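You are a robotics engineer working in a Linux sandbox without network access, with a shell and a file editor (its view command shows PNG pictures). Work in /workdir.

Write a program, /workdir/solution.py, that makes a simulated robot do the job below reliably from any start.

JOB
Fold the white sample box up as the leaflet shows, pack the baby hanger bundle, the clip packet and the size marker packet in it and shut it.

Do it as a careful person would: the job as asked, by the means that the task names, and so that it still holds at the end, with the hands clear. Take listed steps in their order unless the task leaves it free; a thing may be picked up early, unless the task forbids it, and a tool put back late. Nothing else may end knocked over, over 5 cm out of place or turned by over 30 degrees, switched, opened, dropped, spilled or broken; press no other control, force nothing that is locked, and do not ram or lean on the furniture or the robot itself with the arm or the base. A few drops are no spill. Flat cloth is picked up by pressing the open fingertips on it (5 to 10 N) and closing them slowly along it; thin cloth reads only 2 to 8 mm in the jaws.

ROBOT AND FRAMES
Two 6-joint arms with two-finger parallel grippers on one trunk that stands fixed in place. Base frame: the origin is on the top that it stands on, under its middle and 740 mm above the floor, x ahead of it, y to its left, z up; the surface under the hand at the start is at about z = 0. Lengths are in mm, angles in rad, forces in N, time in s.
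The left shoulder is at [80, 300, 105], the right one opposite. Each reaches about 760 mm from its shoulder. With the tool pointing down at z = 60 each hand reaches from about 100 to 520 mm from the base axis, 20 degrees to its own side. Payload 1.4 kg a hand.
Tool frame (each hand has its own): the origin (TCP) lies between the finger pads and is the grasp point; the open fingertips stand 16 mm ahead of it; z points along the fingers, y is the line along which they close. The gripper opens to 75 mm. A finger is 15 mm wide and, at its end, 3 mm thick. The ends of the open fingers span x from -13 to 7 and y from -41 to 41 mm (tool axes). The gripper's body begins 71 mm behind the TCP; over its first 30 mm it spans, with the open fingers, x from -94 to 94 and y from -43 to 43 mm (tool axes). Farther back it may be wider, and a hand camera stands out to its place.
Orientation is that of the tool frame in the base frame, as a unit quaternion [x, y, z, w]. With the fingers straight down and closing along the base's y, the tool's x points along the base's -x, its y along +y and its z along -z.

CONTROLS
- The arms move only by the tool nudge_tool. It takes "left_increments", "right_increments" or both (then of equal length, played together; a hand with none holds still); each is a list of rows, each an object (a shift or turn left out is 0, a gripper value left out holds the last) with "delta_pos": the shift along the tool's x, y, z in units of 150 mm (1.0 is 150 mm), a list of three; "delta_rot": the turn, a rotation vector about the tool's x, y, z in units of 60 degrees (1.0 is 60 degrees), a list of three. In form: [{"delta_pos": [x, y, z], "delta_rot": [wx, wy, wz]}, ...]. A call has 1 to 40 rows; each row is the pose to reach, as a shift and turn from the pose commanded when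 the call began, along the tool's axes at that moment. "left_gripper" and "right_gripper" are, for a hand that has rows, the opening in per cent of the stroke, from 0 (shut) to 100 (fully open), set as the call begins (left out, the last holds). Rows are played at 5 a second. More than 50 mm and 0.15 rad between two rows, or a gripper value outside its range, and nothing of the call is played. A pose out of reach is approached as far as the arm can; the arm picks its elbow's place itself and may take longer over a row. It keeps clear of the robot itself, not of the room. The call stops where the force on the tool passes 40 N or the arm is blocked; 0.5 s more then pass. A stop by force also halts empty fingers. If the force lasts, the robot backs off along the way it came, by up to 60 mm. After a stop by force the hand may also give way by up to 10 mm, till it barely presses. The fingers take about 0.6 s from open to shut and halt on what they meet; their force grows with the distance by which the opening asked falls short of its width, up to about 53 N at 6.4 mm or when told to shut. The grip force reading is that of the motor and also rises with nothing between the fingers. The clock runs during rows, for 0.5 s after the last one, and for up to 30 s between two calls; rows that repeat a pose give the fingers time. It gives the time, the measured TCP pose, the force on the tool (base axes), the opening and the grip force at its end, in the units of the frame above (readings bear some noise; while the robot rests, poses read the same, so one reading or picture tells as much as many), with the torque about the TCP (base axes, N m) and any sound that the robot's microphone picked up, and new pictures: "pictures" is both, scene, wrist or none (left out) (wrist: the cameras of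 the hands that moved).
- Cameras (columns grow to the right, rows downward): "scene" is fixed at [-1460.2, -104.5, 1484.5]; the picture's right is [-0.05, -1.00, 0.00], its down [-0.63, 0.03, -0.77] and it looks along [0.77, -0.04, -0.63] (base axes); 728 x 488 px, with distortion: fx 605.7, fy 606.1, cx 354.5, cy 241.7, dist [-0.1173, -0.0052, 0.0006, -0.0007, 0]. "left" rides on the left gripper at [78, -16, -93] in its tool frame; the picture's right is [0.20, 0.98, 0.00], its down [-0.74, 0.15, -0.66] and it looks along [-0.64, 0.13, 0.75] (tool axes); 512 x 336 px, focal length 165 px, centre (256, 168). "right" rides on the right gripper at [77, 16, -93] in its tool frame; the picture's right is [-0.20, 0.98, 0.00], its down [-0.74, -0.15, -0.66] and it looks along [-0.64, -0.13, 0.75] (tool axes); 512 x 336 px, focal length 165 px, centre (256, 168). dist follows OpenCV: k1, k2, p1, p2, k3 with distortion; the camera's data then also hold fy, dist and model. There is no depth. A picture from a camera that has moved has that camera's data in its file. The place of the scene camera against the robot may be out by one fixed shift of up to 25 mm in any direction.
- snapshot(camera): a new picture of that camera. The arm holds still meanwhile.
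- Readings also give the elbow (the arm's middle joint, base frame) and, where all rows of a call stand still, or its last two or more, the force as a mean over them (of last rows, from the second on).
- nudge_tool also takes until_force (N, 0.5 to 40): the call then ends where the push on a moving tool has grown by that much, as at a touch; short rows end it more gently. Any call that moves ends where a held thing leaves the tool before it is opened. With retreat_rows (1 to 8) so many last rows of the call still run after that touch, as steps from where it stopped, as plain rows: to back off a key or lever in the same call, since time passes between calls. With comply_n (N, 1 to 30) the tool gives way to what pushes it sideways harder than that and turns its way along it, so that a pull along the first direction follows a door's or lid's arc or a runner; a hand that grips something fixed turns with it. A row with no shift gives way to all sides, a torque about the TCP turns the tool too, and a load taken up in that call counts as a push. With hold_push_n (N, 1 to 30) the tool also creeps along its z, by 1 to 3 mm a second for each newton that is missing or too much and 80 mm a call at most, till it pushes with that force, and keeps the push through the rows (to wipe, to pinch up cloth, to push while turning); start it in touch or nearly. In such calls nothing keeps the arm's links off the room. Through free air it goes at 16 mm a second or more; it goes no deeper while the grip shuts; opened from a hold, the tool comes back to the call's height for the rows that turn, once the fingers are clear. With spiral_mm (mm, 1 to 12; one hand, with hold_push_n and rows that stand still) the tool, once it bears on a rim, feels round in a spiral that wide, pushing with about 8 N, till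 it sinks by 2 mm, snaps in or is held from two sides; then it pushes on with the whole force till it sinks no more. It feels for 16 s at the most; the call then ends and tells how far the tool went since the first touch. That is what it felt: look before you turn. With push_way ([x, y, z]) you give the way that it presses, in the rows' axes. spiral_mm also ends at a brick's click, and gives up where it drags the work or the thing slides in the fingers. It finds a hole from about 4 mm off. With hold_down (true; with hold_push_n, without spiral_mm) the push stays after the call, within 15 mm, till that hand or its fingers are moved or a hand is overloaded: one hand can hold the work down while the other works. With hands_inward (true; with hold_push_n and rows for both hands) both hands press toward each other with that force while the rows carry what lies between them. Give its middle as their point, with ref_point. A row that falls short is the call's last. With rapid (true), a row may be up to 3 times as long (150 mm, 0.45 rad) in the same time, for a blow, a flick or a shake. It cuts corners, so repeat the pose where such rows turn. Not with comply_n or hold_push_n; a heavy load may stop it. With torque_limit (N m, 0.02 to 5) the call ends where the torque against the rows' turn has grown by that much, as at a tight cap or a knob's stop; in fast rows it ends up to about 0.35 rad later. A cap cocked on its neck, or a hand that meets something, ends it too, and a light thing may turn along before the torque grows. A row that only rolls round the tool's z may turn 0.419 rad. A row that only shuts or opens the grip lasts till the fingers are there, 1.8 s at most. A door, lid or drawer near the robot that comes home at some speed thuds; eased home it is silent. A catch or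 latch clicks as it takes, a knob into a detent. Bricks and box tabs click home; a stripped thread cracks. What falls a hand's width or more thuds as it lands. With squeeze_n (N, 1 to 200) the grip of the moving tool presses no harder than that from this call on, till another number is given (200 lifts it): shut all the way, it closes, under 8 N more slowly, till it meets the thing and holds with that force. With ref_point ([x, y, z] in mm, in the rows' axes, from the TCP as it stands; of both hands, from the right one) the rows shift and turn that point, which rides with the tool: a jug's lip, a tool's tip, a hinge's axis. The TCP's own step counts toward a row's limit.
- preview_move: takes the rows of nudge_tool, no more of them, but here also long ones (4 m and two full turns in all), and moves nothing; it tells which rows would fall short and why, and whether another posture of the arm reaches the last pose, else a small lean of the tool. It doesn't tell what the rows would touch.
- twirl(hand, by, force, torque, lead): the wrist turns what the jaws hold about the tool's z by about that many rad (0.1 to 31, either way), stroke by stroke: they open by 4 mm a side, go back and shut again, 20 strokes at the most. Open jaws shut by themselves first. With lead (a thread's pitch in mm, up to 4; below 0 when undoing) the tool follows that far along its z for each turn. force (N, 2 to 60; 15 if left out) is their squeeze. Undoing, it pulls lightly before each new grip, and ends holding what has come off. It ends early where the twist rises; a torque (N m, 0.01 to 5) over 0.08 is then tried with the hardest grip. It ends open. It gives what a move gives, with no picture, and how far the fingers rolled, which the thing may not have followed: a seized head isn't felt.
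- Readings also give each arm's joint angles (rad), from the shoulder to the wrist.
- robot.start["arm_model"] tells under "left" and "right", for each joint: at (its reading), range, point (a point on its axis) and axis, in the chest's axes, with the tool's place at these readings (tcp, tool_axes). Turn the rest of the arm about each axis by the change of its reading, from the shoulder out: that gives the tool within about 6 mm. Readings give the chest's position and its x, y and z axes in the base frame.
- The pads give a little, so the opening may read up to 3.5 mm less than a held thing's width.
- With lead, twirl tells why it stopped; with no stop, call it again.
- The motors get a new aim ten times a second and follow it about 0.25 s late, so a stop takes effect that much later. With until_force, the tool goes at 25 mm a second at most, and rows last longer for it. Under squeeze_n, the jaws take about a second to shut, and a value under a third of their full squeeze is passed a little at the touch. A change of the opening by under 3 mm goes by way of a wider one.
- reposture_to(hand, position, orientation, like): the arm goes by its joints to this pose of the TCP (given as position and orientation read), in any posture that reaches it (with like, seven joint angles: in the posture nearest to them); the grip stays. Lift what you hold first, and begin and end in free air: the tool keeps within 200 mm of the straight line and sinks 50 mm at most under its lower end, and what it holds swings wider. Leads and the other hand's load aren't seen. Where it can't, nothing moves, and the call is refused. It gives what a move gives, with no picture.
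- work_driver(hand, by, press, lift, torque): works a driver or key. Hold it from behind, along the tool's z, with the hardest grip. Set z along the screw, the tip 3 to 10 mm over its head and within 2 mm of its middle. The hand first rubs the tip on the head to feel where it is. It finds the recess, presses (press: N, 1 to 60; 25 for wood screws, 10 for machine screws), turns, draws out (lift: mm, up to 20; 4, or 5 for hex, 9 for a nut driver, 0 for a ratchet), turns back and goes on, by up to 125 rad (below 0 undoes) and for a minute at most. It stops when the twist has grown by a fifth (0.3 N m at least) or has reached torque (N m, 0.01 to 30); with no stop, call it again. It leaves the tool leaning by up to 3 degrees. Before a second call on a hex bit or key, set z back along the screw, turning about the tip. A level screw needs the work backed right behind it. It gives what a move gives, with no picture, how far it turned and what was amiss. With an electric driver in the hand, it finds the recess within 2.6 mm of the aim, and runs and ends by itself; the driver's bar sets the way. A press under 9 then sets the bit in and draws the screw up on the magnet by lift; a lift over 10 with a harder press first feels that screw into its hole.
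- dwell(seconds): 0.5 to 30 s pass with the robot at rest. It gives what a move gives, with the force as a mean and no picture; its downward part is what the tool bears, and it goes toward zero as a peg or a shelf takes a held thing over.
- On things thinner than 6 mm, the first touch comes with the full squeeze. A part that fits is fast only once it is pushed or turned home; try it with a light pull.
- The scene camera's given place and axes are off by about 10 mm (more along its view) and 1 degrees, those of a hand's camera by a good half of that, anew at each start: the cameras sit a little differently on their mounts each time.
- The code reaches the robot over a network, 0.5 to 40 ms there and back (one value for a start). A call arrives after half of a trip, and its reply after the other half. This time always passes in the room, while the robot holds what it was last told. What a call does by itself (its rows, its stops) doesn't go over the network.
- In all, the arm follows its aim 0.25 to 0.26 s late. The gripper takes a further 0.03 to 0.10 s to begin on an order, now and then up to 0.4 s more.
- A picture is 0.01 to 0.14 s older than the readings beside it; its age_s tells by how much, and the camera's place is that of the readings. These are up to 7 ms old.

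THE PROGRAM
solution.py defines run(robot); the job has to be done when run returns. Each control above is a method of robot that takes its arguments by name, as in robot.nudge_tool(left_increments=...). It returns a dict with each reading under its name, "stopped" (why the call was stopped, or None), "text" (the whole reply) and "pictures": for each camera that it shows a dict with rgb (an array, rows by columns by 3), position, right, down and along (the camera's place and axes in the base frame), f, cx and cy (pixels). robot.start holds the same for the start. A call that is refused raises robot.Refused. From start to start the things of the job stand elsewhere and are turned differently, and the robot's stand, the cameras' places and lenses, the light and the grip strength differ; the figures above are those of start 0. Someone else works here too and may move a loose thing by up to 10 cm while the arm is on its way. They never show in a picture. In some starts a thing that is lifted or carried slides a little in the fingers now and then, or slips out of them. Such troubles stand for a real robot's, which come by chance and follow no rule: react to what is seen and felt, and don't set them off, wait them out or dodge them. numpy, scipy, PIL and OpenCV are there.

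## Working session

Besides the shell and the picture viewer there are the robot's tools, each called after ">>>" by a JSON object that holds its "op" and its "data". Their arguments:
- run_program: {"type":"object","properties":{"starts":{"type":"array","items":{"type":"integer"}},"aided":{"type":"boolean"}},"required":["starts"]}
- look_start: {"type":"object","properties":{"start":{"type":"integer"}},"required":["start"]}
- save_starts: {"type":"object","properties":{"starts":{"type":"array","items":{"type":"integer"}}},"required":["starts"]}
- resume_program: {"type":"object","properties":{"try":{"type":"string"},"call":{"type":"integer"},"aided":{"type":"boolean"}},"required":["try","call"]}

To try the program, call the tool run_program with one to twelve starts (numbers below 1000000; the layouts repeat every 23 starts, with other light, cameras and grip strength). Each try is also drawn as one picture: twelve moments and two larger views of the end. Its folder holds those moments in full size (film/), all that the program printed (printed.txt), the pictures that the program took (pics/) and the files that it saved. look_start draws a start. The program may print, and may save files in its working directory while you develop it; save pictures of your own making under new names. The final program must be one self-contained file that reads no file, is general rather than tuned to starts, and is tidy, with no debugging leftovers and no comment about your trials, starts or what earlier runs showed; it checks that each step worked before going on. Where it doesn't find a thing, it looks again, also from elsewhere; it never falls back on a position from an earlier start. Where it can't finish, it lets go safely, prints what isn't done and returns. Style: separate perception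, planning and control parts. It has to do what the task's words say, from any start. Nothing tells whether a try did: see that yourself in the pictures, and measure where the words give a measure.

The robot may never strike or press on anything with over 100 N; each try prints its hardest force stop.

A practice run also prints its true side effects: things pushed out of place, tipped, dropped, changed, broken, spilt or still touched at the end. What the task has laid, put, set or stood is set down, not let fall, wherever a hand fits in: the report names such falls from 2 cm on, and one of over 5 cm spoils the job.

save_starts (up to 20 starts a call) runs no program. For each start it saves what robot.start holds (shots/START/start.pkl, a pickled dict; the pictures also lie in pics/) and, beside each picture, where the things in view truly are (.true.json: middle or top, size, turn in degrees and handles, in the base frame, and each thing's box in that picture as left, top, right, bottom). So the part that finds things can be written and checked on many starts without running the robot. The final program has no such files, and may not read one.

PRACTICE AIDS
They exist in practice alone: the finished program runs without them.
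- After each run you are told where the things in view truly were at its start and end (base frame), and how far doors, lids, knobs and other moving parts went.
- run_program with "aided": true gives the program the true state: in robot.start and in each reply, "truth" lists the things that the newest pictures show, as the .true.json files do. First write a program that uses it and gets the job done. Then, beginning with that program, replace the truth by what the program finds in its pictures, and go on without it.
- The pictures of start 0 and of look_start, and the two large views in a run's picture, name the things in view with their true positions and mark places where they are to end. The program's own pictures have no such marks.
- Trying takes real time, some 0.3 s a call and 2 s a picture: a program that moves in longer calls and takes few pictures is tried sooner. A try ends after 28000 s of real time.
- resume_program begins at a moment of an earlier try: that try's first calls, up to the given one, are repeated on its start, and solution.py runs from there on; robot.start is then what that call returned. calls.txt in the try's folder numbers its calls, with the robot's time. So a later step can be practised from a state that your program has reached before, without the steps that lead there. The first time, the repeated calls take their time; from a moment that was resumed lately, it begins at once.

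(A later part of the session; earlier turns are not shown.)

>>> {"op": "run_program", "data": {"starts": [12,2,8], "aided": true}}

```text
start 12: the program ran to its end; ended at 326 s after 152 calls; force stops 3, the hardest at 40 N; side effects: none; picture: runs/057_start12/film.png
truly, at the start (base frame, mm): white sample box middle [320.0, -315.0, 2.0], turned 53.0 degrees; baby hanger bundle middle [210.0, 102.0, 8.0], turned 49.0 degrees; white sample box inside top [319.0, -314.0, 3.0], turned 53.0 degrees; clip packet middle [310.0, 314.0, 9.0], turned -21.0 degrees; size marker packet middle [537.0, -549.0, 9.0], turned -139.0 degrees; white sample box right side middle [405.0, -203.0, 2.0], turned to 0.0 degrees (shut 90.0, open 0.0); white sample box front wall middle [417.0, -388.0, 2.0], turned to -0.0 degrees (shut 90.0, open 0.0); white sample box right front ear middle [499.0, -274.0, 2.0], turned to -0.0 degrees (shut 90.0, open 0.0); white sample box wall top middle [443.0, -408.0, 2.0], turned to -0.0 degrees (shut 90.0, open 0.0); white sample box inner wall middle [468.0, -427.0, 2.0], turned to -0.0 degrees (shut 90.0, open 0.0); white sample box back wall middle [224.0, -242.0, 2.0], turned to -0.0 degrees (shut 90.0, open 0.0); white sample box right back ear middle [311.0, -132.0, 2.0], turned to 0.0 degrees (shut 90.0, open 0.0); leaflet middle [572.0, -137.0, 133.0], turned -34.0 degrees; white sample box left side middle [236.0, -427.0, 2.0], turned to 0.0 degrees (shut 90.0, open 0.0); white sample box left front ear middle [330.0, -498.0, 2.0], turned to -0.0 degrees (shut 90.0, open 0.0); white sample box left back ear middle [142.0, -356.0, 2.0], turned to 0.0 degrees (shut 90.0, open 0.0)
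truly, at the end (base frame, mm): white sample box middle [311.0, -326.0, 2.0], turned 52.0 degrees; baby hanger bundle middle [210.0, 102.0, 8.0], turned 49.0 degrees; white sample box inside top [310.0, -324.0, 3.0], turned 52.0 degrees; size marker packet middle [294.0, 20.0, 9.0], turned 149.0 degrees; white sample box back wall middle [217.0, -251.0, 2.0], turned to -0.0 degrees (shut 90.0, open 0.0); white sample box right side middle [399.0, -215.0, 2.0], turned to -0.0 degrees (shut 90.0, open 0.0); white sample box right back ear middle [306.0, -142.0, 2.0], turned to 0.0 degrees (shut 90.0, open 0.0); white sample box left side middle [227.0, -432.0, 17.0], turned to 32.3 degrees (shut 90.0, open 0.0); white sample box left back ear middle [135.0, -359.0, 17.0], turned to 0.1 degrees (shut 90.0, open 0.0); white sample box front wall middle [406.0, -400.0, 2.0], turned to 0.2 degrees (shut 90.0, open 0.0); white sample box lid middle [126.0, -179.0, 2.0], turned to 0.0 degrees (shut 90.0, open 0.0); white sample box wall top middle [431.0, -421.0, 2.0], turned to -0.0 degrees (shut 90.0, open 0.0); white sample box right front ear middle [491.0, -288.0, 2.0], turned to 0.1 degrees (shut 90.0, open 0.0); white sample box right lid wing middle [204.0, -75.0, 2.0], turned to -0.0 degrees (shut 90.0, open 0.0); white sample box left front ear middle [319.0, -505.0, 17.0], turned to 0.2 degrees (shut 90.0, open 0.0); white sample box left lid wing middle [43.0, -278.0, 2.0], turned to 0.3 degrees (shut 90.0, open 0.0)
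truly, parts that move: white sample box right side turns from 90 (shut) to 0 (open) degrees: 0 at the start, 0 to 0 on the way, -0 at the end; white sample box front wall turns from 90 (shut) to 0 (open) degrees: -0 at the start, -0 to 0.3 on the way, 0.2 at the end; white sample box right front ear turns from 90 (shut) to 0 (open) degrees: -0 at the start, -0 to 0.1 on the way, 0.1 at the end; white sample box wall top turns from 90 (shut) to 0 (open) degrees: -0 at the start, -0 to -0 on the way, -0 at the end; white sample box inner wall turns from 90 (shut) to 0 (open) degrees: -0 at the start, -0 to -0 on the way, -0 at the end; white sample box back wall turns from 90 (shut) to 0 (open) degrees: -0 at the start, -0 to 0.1 on the way, -0 at the end; white sample box right back ear turns from 90 (shut) to 0 (open) degrees: 0 at the start, 0 to 0 on the way, 0 at the end; white sample box left side turns from 90 (shut) to 0 (open) degrees: 0 at the start, 0 to 63 on the way, 32.3 at the end
113 trying again, as the box is not where it was
120 BAD look err(10.3 2.9 1.5) ls7+3 llw0+3 lfe0-3
130 trying again, as a move was stopped: stopped in row 2 (right hand): the force on the tool passed its limit at 40 N (the readings are from after the stop); the commanded pose is now the measured on
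139 BAD look err(11.2 1.8 1.4) lfe0-3
141 trying again, as the box is not where it was
152 BAD look err(10.6 0.5 1.2) ls32+4 lfe0-3 rfe0-5
152 FAIL step 2 Failure('6 tries did not do it') [('fold_sides', 2167), ('lift', 2160), ('fold', 2112), ('until', 2107)]
152 sim 326 real 483 cpu 103 mem 253

start 2: the program ran to its end; ended at 1529 s after 579 calls; force stops 1, the hardest at 40 N; side effects: samples lid is still touched; picture: runs/057_start2/film.png
truly, at the start (base frame, mm): white sample box middle [309.0, -381.0, 2.0], turned 74.0 degrees; baby hanger bundle middle [231.0, 64.0, 8.0], turned 11.0 degrees; white sample box inside top [308.0, -381.0, 3.0], turned 74.0 degrees; clip packet middle [361.0, 214.0, 9.0], turned -122.0 degrees; size marker packet middle [611.0, -510.0, 9.0], turned -92.0 degrees; white sample box right front ear middle [460.0, -277.0, 2.0], turned to -0.0 degrees (shut 90.0, open 0.0); white sample box right side middle [347.0, -245.0, 2.0], turned to 0.0 degrees (shut 90.0, open 0.0); white sample box front wall middle [426.0, -413.0, 2.0], turned to -0.0 degrees (shut 90.0, open 0.0); white sample box wall top middle [457.0, -422.0, 2.0], turned to -0.0 degrees (shut 90.0, open 0.0); white sample box inner wall middle [487.0, -431.0, 2.0], turned to -0.0 degrees (shut 90.0, open 0.0); white sample box right back ear middle [234.0, -214.0, 2.0], turned to 0.0 degrees (shut 90.0, open 0.0); leaflet middle [586.0, -162.0, 133.0], turned -52.0 degrees; white sample box back wall middle [193.0, -349.0, 2.0], turned to -0.0 degrees (shut 90.0, open 0.0); white sample box left front ear middle [385.0, -548.0, 2.0], turned to -0.0 degrees (shut 90.0, open 0.0); white sample box left side middle [271.0, -516.0,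 2.0], turned to 0.0 degrees (shut 90.0, open 0.0); white sample box right lid wing middle [113.0, -192.0, 2.0], turned to 0.0 degrees (shut 90.0, open 0.0)
truly, at the end (base frame, mm): white sample box middle [301.0, -384.0, 2.0], turned 49.0 degrees; baby hanger bundle middle [231.0, 64.0, 8.0], turned 11.0 degrees; white sample box inside top [299.0, -383.0, 3.0], turned 49.0 degrees; clip packet middle [361.0, 214.0, 9.0], turned -122.0 degrees; size marker packet middle [332.0, 31.0, 9.0], turned -30.0 degrees; white sample box lid middle [122.0, -230.0, 2.0], turned to 0.0 degrees (shut 90.0, open 0.0); white sample box right lid wing middle [203.0, -129.0, 2.0], turned to 0.3 degrees (shut 90.0, open 0.0); white sample box lid flap middle [37.0, -158.0, 2.0], turned to 0.1 degrees (shut 90.0, open 0.0); white sample box left side middle [227.0, -470.0, 31.0], turned to 87.9 degrees (shut 90.0, open 0.0); white sample box back wall middle [209.0, -305.0, 2.0], turned to -0.0 degrees (shut 90.0, open 0.0); white sample box inner wall middle [386.0, -457.0, 74.0], turned to 75.7 degrees (shut 90.0, open 0.0); white sample box right back ear middle [291.0, -217.0, 30.0], turned to -14.9 degrees (shut 90.0, open 0.0); white sample box left front ear middle [315.0, -506.0, 32.0], turned to 85.8 degrees (shut 90.0, open 0.0); white sample box wall top middle [399.0, -469.0, 50.0], turned to 4.6 degrees (shut 90.0, open 0.0); white sample box front wall middle [384.0, -456.0, 24.0], turned to 51.6 degrees (shut 90.0, open 0.0); white sample box left back ear middle [134.0, -399.0, 30.0], turned to -14.2 degrees (shut 90.0, open 0.0)
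truly, parts that move: white sample box right front ear turns from 90 (shut) to 0 (open) degrees: -0 at the start, -32.9 to 151.6 on the way, 87.6 at the end; white sample box right side turns from 90 (shut) to 0 (open) degrees: 0 at the start, 0 to 149.3 on the way, 88.2 at the end; white sample box front wall turns from 90 (shut) to 0 (open) degrees: -0 at the start, -0.9 to 90.4 on the way, 51.6 at the end; white sample box wall top turns from 90 (shut) to 0 (open) degrees: -0 at the start, -0.6 to 13.6 on the way, 4.6 at the end; white sample box inner wall turns from 90 (shut) to 0 (open) degrees: -0 at the start, -0 to 131.5 on the way, 75.7 at the end; white sample box right back ear turns from 90 (shut) to 0 (open) degrees: 0 at the start, -33.3 to 0.3 on the way, -14.9 at the end; white sample box back wall turns from 90 (shut) to 0 (open) degrees: -0 at the start, -3.4 to 2.2 on the way, -0 at the end; white sample box left front ear turns from 90 (shut) to 0 (open) degrees: -0 at the start, -28.2 to 148.3 on the way, 85.8 at the end
297 BAD look err(-2.4 -4.8 -0.6) wt-1-3 iw27+7 lfe-13-5 rfe-15-3
365 trying again, as the box is not where it was
486 trying again, as a move was stopped: stopped in row 4 (right hand): the held thing left the tool; the commanded pose is now the measured one
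513 trying again, as a move was stopped: stopped in row 4 (right hand): the held thing left the tool; the commanded pose is now the measured one
541 trying again, as a move was stopped: stopped in row 4 (right hand): the held thing left the tool; the commanded pose is now the measured one
568 trying again, as a move was stopped: stopped in row 4 (right hand): the held thing left the tool; the commanded pose is now the measured one
579 FAIL step 6 Failure('4 tries did not do it') [('lock_front', 2194), ('fold', 2112), ('until', 2107)]
579 sim 1529 real 2538 cpu 625 mem 253

start 8: the program ran to its end; ended at 1782 s after 651 calls; force stops 3, the hardest at 40 N; side effects: none; picture: runs/057_start8/film.png
truly, at the start (base frame, mm): white sample box middle [287.0, -386.0, 2.0], turned 28.0 degrees; baby hanger bundle middle [228.0, 221.0, 8.0], turned -35.0 degrees; white sample box inside top [287.0, -385.0, 3.0], turned 28.0 degrees; clip packet middle [458.0, 125.0, 9.0], turned -157.0 degrees; size marker packet middle [655.0, -605.0, 9.0], turned 91.0 degrees; white sample box right side middle [412.0, -321.0, 2.0], turned to 0.0 degrees (shut 90.0, open 0.0); white sample box right back ear middle [358.0, -217.0, 2.0], turned to 0.0 degrees (shut 90.0, open 0.0); white sample box right front ear middle [466.0, -425.0, 2.0], turned to -0.0 degrees (shut 90.0, open 0.0); leaflet middle [574.0, -195.0, 133.0], turned -44.0 degrees; white sample box back wall middle [231.0, -279.0, 2.0], turned to -0.0 degrees (shut 90.0, open 0.0); white sample box front wall middle [343.0, -493.0, 2.0], turned to -0.0 degrees (shut 90.0, open 0.0); white sample box right lid wing middle [291.0, -113.0, 2.0], turned to 0.0 degrees (shut 90.0, open 0.0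); white sample box wall top middle [358.0, -522.0, 2.0], turned to -0.0 degrees (shut 90.0, open 0.0); white sample box lid middle [178.0, -177.0, 2.0], turned to 0.0 degrees (shut 90.0, open 0.0); white sample box inner wall middle [373.0, -550.0, 2.0], turned to -0.0 degrees (shut 90.0, open 0.0); white sample box left side middle [163.0, -451.0, 2.0], turned to 0.0 degrees (shut 90.0, open 0.0)
truly, at the end (base frame, mm): white sample box middle [374.0, -406.0, 2.0], turned 51.0 degrees; baby hanger bundle middle [228.0, 221.0, 8.0], turned -35.0 degrees; white sample box inside top [373.0, -405.0, 3.0], turned 51.0 degrees; size marker packet middle [655.0, -605.0, 9.0], turned 91.0 degrees; white sample box lid middle [191.0, -257.0, 2.0], turned to 0.0 degrees (shut 90.0, open 0.0); white sample box right lid wing middle [270.0, -154.0, 2.0], turned to 0.4 degrees (shut 90.0, open 0.0); white sample box back wall middle [281.0, -330.0, 2.0], turned to -0.0 degrees (shut 90.0, open 0.0); white sample box lid flap middle [105.0, -186.0, 2.0], turned to 0.1 degrees (shut 90.0, open 0.0); white sample box right side middle [448.0, -316.0, 30.0], turned to 80.7 degrees (shut 90.0, open 0.0); white sample box right back ear middle [362.0, -237.0, 29.0], turned to -15.0 degrees (shut 90.0, open 0.0); white sample box left side middle [301.0, -496.0, 30.0], turned to 80.7 degrees (shut 90.0, open 0.0); white sample box left back ear middle [207.0, -425.0, 30.0], turned to -8.0 degrees (shut 90.0, open 0.0); white sample box right front ear middle [502.0, -397.0, 35.0], turned to 80.0 degrees (shut 90.0, open 0.0); white sample box front wall middle [459.0, -476.0, 24.0], turned to 51.2 degrees (shut 90.0, open 0.0); white sample box inner wall middle [469.0, -483.0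, 79.0], turned to 57.3 degrees (shut 90.0, open 0.0); white sample box wall top middle [475.0, -488.0, 50.0], turned to 1.4 degrees (shut 90.0, open 0.0)
truly, parts that move: white sample box right side turns from 90 (shut) to 0 (open) degrees: 0 at the start, 0 to 149.1 on the way, 80.7 at the end; white sample box right back ear turns from 90 (shut) to 0 (open) degrees: 0 at the start, -32.3 to 0.1 on the way, -15 at the end; white sample box right front ear turns from 90 (shut) to 0 (open) degrees: -0 at the start, -31.9 to 135.7 on the way, 80 at the end; white sample box back wall turns from 90 (shut) to 0 (open) degrees: -0 at the start, -10.7 to 3 on the way, -0 at the end; white sample box front wall turns from 90 (shut) to 0 (open) degrees: -0 at the start, -2.9 to 90.8 on the way, 51.2 at the end; white sample box right lid wing turns from 90 (shut) to 0 (open) degrees: 0 at the start, 0 to 0.4 on the way, 0.4 at the end; white sample box wall top turns from 90 (shut) to 0 (open) degrees: -0 at the start, -5.4 to 14.1 on the way, 1.4 at the end; white sample box lid turns from 90 (shut) to 0 (open) degrees: 0 at the start, -0.6 to 8.6 on the way, 0 at the end
614 BAD look err(-0.8 7.8 0.8) fw44-4 wt1+7 llw0-4
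637 trying again, as a move was stopped: stopped in row 4 (right hand): the arm was blocked (hand on something outside); the commanded pose is now the measured one
648 BAD look err(2.0 7.5 1.0) fw51+6 llw0-5
649   !! left hand out of reach, approached as far as the arm can: row 2 (row 2: the arm would meet the other arm; short by 13.0 mm and 0.0 rad)
649 trying again, as a move fell short
651   !! right hand out of reach, approached as far as the arm can: row 1 (row 1: the arm would meet the other arm; short by 6.0 mm and 0.0 rad)
651 FAIL step 6 Failure('a move fell short') [('lock_front', 2194), ('fold', 2112), ('until', 2104), ('back_off', 1799), ('move', 1592), ('play', 1589), ('send', 1517)]
651 sim 1782 real 2913 cpu 756 mem 260
```

```bash
cd /workdir && wc -l src/*.py exp/dev.py && ls runs | tail -8
```

```text
   362 src/a_geometry.py
   433 src/b_perception.py
   658 src/c_planning.py
   163 src/d_control.py
   145 src/e_looking.py
   298 src/f_skills.py
   179 src/g_job.py
   140 exp/dev.py
  2378 total
053_start12
054_start12
055_start12
056_start12
056_start6
057_start12
057_start2
057_start8
```

```bash
cd /workdir && cat src/a_geometry.py
```

```text
"""Fold the white sample box, pack three things in it and shut it.

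Parts: geometry (poses, arm and box models), perception, planning, control and the job.
Lengths are in mm. Angles are in degrees, except for joint angles, which are in radians.
"""
import copy
import itertools
import re
from typing import NamedTuple

import cv2
import numpy as np
from scipy.sparse import csr_matrix
from scipy.sparse.csgraph import dijkstra
from scipy.spatial import KDTree
from scipy.spatial.distance import cdist
from scipy.spatial.transform import Rotation

# ======================================================================================
# Geometry: poses
# ======================================================================================

X, Y, Z = np.eye(3)


class Failure(Exception):
    """A step could not be done."""


def sind(angle):
    return np.sin(np.radians(angle))


def cosd(angle):
    return np.cos(np.radians(angle))


def wrap(angle):
    return (angle + 180.0) % 360.0 - 180.0


def unit(v):
    return np.asarray(v, float) / np.linalg.norm(v, axis=-1, keepdims=True)


def pose(rotation=np.eye(3), position=(0, 0, 0)):
    T = np.eye(4)
    T[:3, :3], T[:3, 3] = rotation, position
    return T


def shift(x=0.0, y=0.0, z=0.0):
    return pose(position=(x, y, z))


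def turn(axis, angle, at=(0, 0, 0)):
    """The turn by an angle about an axis through a point."""
    R = cv2.Rodrigues(unit(axis) * np.radians(angle))[0]
    return pose(R, np.asarray(at, float) - R @ at)


def flat_pose(x, y, yaw):
    return shift(x, y) @ turn(Z, yaw)


def yaw_of(T):
    return np.degrees(np.arctan2(T[1, 0], T[0, 0]))


def inverse(T):
    return pose(T[:3, :3].T, -T[:3, :3].T @ T[:3, 3])


def apply(T, points):
    return np.asarray(points, float) @ T[:3, :3].T + T[:3, 3]


def rotation_vector(R):
    return Rotation.from_matrix(R).as_rotvec()


def between(A, B, share):
    step = cv2.Rodrigues(rotation_vector(A[:3, :3].T @ B[:3, :3]) * share)[0]
    return pose(A[:3, :3] @ step, A[:3, 3] * (1 - share) + B[:3, 3] * share)


def gap(A, B):
    """Distance and angle between two poses."""
    cosine = (np.trace(A[:3, :3].T @ B[:3, :3]) - 1) / 2
    return np.linalg.norm(A[:3, 3] - B[:3, 3]), np.degrees(np.arccos(np.clip(cosine, -1, 1)))


# ======================================================================================
# Geometry: the arms
# ======================================================================================

HANDS = ('left', 'right')
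ARM_BASE = {'left': np.array([60.0, 300.0, 105.0]), 'right': np.array([60.0, -300.0, 105.0])}
LINKS = np.array([[0, 0, 0], [20, 0, 0], [0, 0, 264], [-60, 0, 245], [0, 0, 74.3], [0, 0, 0]])
JOINT_AXES = np.array([Z, Y, Y, Y, -X, Z])
WRIST_TO_TCP = np.array([45.0, 0.0, 165.6])
JOINT_LOW = np.array([-2.58, -1.535, 0.45, -1.535, -1.535, -2.059])
JOINT_HIGH = np.array([2.58, 2.059, 3.054, 1.535, 1.535, 2.059])
JOINT_STIFFNESS = np.array([80.0, 80.0, 80.0, 10.0, 10.0, 10.0])
MAX_GIVE = 98.0
STROKE = 75.0
FINGERTIP = np.array([-6.0, 0.0, 16.0])
DOWN = pose(np.diag([-1.0, 1.0, -1.0]))


def chain(hand, q):
    """The points and axes of the joints and the pose of the tool, for one or many postures."""
    q = np.asarray(q)
    R, p = np.broadcast_to(np.eye(3), q.shape[:-1] + (3, 3)), ARM_BASE[hand]
    points, axes = [], []
    for k, (link, axis) in enumerate(zip(LINKS, JOINT_AXES)):
        p = p + R @ link
        points.append(p)
        axes.append(R @ axis)
        cross, angle = np.cross(np.eye(3), axis), q[..., k, None, None]
        R = R @ (np.eye(3) + np.sin(angle) * cross + (1 - np.cos(angle)) * (cross @ cross))
    tool = np.zeros(q.shape[:-1] + (4, 4))
    tool[..., :3, :3], tool[..., :3, 3], tool[..., 3, 3] = R, p + R @ WRIST_TO_TCP, 1.0
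    return np.stack(points, -2), np.stack(axes, -2), tool


def tool_pose(hand, q):
    return chain(hand, q)[2]


def joints_for(hand, poses):
    """Joint angles for a tool pose or an array of them; NaN where it is out of reach."""
    poses = np.asarray(poses)
    x_axis, z_axis = poses[..., :3, 0], poses[..., :3, 2]
    wrist = poses[..., :3, 3] - poses[..., :3, :3] @ WRIST_TO_TCP - ARM_BASE[hand]
    swing = np.arctan2(wrist[..., 1], wrist[..., 0])
    c, s = np.cos(swing), np.sin(swing)
    sideways = np.arcsin(np.clip(c * z_axis[..., 1] - s * z_axis[..., 0], -1, 1))
    pitch = np.arctan2(c * z_axis[..., 0] + s * z_axis[..., 1], z_axis[..., 2])
    pitch = (pitch + np.pi / 4) % (2 * np.pi) - np.pi / 4
    unrolled = np.stack([c * np.cos(pitch), s * np.cos(pitch), -np.sin(pitch)], -1)
    roll = np.arctan2((x_axis * np.cross(z_axis, unrolled)).sum(-1), (x_axis * unrolled).sum(-1))
    upper, fore, last = LINKS[2, 2], np.linalg.norm(LINKS[3]), LINKS[4, 2]
    out = np.hypot(wrist[..., 0], wrist[..., 1]) - LINKS[1, 0] - last * np.sin(pitch)
    up = wrist[..., 2] - last * np.cos(pitch)
    cosine = (out ** 2 + up ** 2 - upper ** 2 - fore ** 2) / (2 * upper * fore)
    bend = np.where(np.abs(cosine) <= 1, np.arccos(np.clip(cosine, -1, 1)), np.nan)
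    shoulder = np.arctan2(out, up) - np.arctan2(fore * np.sin(bend), upper + fore * np.cos(bend))
    elbow = bend + np.arctan2(-LINKS[3, 0], LINKS[3, 2])
    return np.stack([swing, shoulder, elbow, pitch - shoulder - elbow, sideways, roll], -1)


def joint_margin(q):
    """Degrees left to the nearest joint limit."""
    return np.nan_to_num(np.degrees(np.minimum(q - JOINT_LOW, JOINT_HIGH - q).min(-1)), nan=-90.0)


def compliance(hand, q, point):
    """How far a point of the tool gives way to a force, in mm a newton."""
    points, axes, tool = chain(hand, q)
    levers = np.cross(axes, apply(tool, point) - points)
    return levers.T @ (levers / JOINT_STIFFNESS[:, None]) / 1000.0


def joint_give(hand, q, force, point):
    """How far the soft joints must be overdriven for a force at a point of the tool; for one or many postures."""
    points, axes, tool = chain(hand, q)
    where = (tool[..., :3, :3] @ np.asarray(point)[..., None])[..., 0] + tool[..., :3, 3]
    moments = np.cross((where[..., None, :] - points) / 1000.0, np.asarray(force)[..., None, :])
    give = (moments * axes).sum(-1) / JOINT_STIFFNESS
    lead = np.linalg.norm(tool_pose(hand, q + give)[..., :3, 3] - tool[..., :3, 3], axis=-1, keepdims=True)
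    return give * np.minimum(1.0, MAX_GIVE / np.maximum(lead, 1.0))


def other_hand(hand):
    return HANDS[hand == 'left']


# ======================================================================================
# Geometry: the box
# ======================================================================================
# Box frame: origin under the middle of the floor, x to its right, y toward the lid.
# Crease frame of a panel: x along its crease, y into the panel, z out of its inner face.

CARD = 3.0


class Slab:
    """A convex plate: an outline in the x-y plane and a thickness about that plane."""

    def __init__(self, outline, thickness):
        self.outline = np.c_[np.array(outline, float)[:, :2], np.zeros(len(outline))]
        self.sides = np.roll(self.outline, -1, 0) - self.outline
        outward = unit(np.cross(self.sides, Z))
        self.outward = outward * np.sign(((self.outline - self.outline.mean(0)) * outward).sum(1))[:, None]
        self.normals = np.vstack([self.outward, Z, -Z])
        self.limits = np.r_[(self.outline * self.outward).sum(1), thickness / 2, thickness / 2]
        self.low, self.high = self.outline.min(0) - Z * thickness / 2, self.outline.max(0) + Z * thickness / 2

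    def holds(self, frame, points):
        return (apply(inverse(frame), points) @ self.normals.T <= self.limits).all(-1)

    def distance(self, frame, points):
        """The distance of points from the slab's bounding block."""
        local = (points - frame[:3, 3]) @ frame[:3, :3]
        return beyond(np.maximum(self.low - local, local - self.high))

    def depth(self, frame, eye, rays):
        """How far each ray goes till it meets the slab."""
        normals = self.normals @ frame[:3, :3].T
        slopes = rays @ normals.T
        reach = (self.limits - normals @ (eye - frame[:3, 3])) / np.where(slopes == 0, 1e-9, slopes)
        enter = np.where(slopes < 0, reach, 0).max(1)
        return np.where(enter < np.where(slopes >= 0, reach, np.inf).min(1), enter, np.inf)


def beyond(outside):
    """Signed distance from a block, given how far outside a point is along each of its axes."""
    return np.linalg.norm(np.maximum(outside, 0), axis=-1) + np.minimum(outside.max(-1), 0)


class Panel(Slab):
    """A panel of the blank, given by its crease and its outline as the blank lies flat."""

    def __init__(self, parent, crease, outward, outline):
        outward = np.array([*outward, 0.0])
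        self.parent = parent
        self.flat = pose(np.stack([np.cross(outward, Z), outward, Z], 1), (*crease, CARD / 2))
        super().__init__(apply(inverse(self.flat), np.c_[outline, np.zeros(len(outline))]), CARD)
        self.length = self.high[1]


def symmetric(right_half):
    return right_half + [(-x, y) for x, y in reversed(right_half)]


def make_panels():
    panels = {
        'floor': Panel(None, (0, 0), (0, 1), symmetric([(111.5, -91.5), (111.5, 91.5)])),
        'front wall': Panel('floor', (0, -91.5), (0, -1), symmetric([(111.8, -91.5), (111.8, -149.7)])),
        'wall top': Panel('front wall', (0, -149.7), (0, -1), symmetric([(109.2, -149.7), (109.2, -156.5)])),
        'inner wall': Panel('wall top', (0, -156.5), (0, -1), symmetric([(109.2, -156.5), (106.3, -212.8)])),
        'back wall': Panel('floor', (0, 91.5), (0, 1), symmetric([(111.5, 91.5), (111.5, 149.6)])),
        'lid': Panel('back wall', (0, 149.6), (0, 1), symmetric([(107.3, 149.6), (107.3, 323.0)])),
        'tuck': Panel('lid', (0, 323.0), (0, 1), symmetric([(102.5, 323.0), (90.8, 373.1)])),
    }
    side = [(111.5, -88.2), (169.9, -88.2), (169.9, 88.2), (111.5, 88.2)]
    ear = [(114.3, 88.2), (168.0, 88.2), (168.0, 128.3), (158.0, 148.4), (114.3, 148.4)]
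    wing = [(107.1, 155.9), (121.2, 159.5), (135.8, 173.5), (157.4, 211.2), (157.4, 297.1), (107.1, 317.0)]
    for name, s in (('left', -1), ('right', 1)):
        panels[f'{name} side'] = Panel('floor', (s * 111.5, 0), (s, 0), [(s * x, y) for x, y in side])
        panels[f'{name} lid wing'] = Panel('lid', (s * 107.1, 254.0), (s, 0), [(s * x, y) for x, y in wing])
        for end, e in (('front', -1), ('back', 1)):
            panels[f'{name} {end} ear'] = Panel(f'{name} side', (s * 141.0, e * 88.2), (0, e),
                                                [(s * x, e * y) for x, y in ear])
    return panels


PANELS = make_panels()
CREASES = [name for name in PANELS if name != 'floor']
STEPS = {name: inverse(PANELS[p.parent].flat) @ p.flat for name, p in PANELS.items() if p.parent}
SIDES = ('left side', 'right side')
FRONT_EARS = ('left front ear', 'right front ear')
BACK_EARS = ('left back ear', 'right back ear')
WINGS = ('left lid wing', 'right lid wing')
FRONT = ('front wall', 'wall top', 'inner wall')


class Box:
    """Where the box lies and how far each crease is folded."""

    def __init__(self, place, angles=None):
        self.place = place
        self.angles = {name: 0.0 for name in CREASES} | dict(angles or {})

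    def folded(self, angles):
        return Box(self.place, self.angles | angles)

    def moved(self, place):
        return Box(place, self.angles)

    def tipped(self, angle):
        """The box tipped up about the back wall, which stays flat on the table."""
        return Box(self.place @ turn(X, -angle, PANELS['back wall'].flat[:3, 3]), self.angles | {'back wall': angle})

    def closed_by(self, angle):
        """The box with its lid swung over by an angle; the back wall takes the first quarter turn."""
        return self.folded({'back wall': min(angle, 90.0), 'lid': max(angle - 90.0, 0.0)})

    def crease(self, name):
        """The crease frame that a panel would have if it were not folded."""
        return self.panel(PANELS[name].parent) @ STEPS[name]

    def panel(self, name):
        if name == 'floor':
            return self.place @ PANELS[name].flat
        return self.crease(name) @ turn(X, self.angles[name])

    def frames(self):
        """The frames of all panels, in the order of PANELS."""
        frames = {'floor': self.panel('floor')}
        for name in CREASES:
            frames[name] = frames[PANELS[name].parent] @ STEPS[name] @ turn(X, self.angles[name])
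        return np.array([frames[name] for name in PANELS])

    def shape(self):
        return list(zip(self.moved(np.eye(4)).frames(), PANELS.values()))


# ======================================================================================
# Geometry: the leaflet and the things to pack
# ======================================================================================
# A shape is a list of slabs, each with its frame.

LEAFLET_WIDTH, LEAFLET_DEPTH, LEAFLET_HEIGHT, LEAFLET_LEAN = 420.0, 193.0, 265.0, 21.0
ITEM_HEIGHT = 17.0


def block(length, width, height, frame=np.eye(4)):
    return frame @ shift(z=height / 2), Slab(symmetric([(length / 2, -width / 2), (length / 2, width / 2)]), height)


def wire(points, width):
    """The shape of a bent wire that lies on the table."""
    points = np.array(points, float)
    return [block(np.linalg.norm(b - a) + width / 2, width, ITEM_HEIGHT,
                  flat_pose(*(a + b) / 2, np.degrees(np.arctan2(*(b - a)[::-1]))))
            for a, b in zip(points, points[1:])]


def placed_shape(place, shape):
    return [(place @ frame, slab) for frame, slab in shape]


def outline_points(shape, spacing=12.0):
    """Points all along the edges of a shape."""
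    return np.vstack([apply(frame, np.linspace(start, start + side, int(np.linalg.norm(side) / spacing) + 2))
                      for frame, slab in shape for start, side in zip(slab.outline, slab.sides)])


def make_leaflet():
    slope = LEAFLET_HEIGHT / cosd(LEAFLET_LEAN)
    face = shift(y=-LEAFLET_DEPTH / 2) @ turn(X, 90 - LEAFLET_LEAN) @ shift(y=slope / 2)
    return [block(LEAFLET_WIDTH, slope, 1.0, face), block(LEAFLET_WIDTH, LEAFLET_DEPTH, 1.0)]


class Item(NamedTuple):
    """A thing to pack. The jaws close along its y, on a part of the given width whose middle is at grip_y."""
    shape: list
    width: float
    grip_y: float
    solid: bool


LEAFLET = make_leaflet()
HANGER_FRAME = [(0, -5), (80, 23), (87, 32), (82, 41.5), (-82, 41.5), (-87, 32), (-80, 23), (0, -5)]
HANGER_HOOK = [(0, -5), (2, -16), (12, -23), (12, -35), (2, -42), (-9, -38), (-13, -29)]
ITEMS = {
    'baby hanger bundle': Item(wire(HANGER_FRAME, 6.0) + wire(HANGER_HOOK, 6.0), 6.0, 41.5, False),
    'clip packet': Item([block(85.0, 45.0, ITEM_HEIGHT)], 45.0, 0.0, True),
    'size marker packet': Item([block(70.0, 40.0, ITEM_HEIGHT)], 40.0, 0.0, True),
}
```

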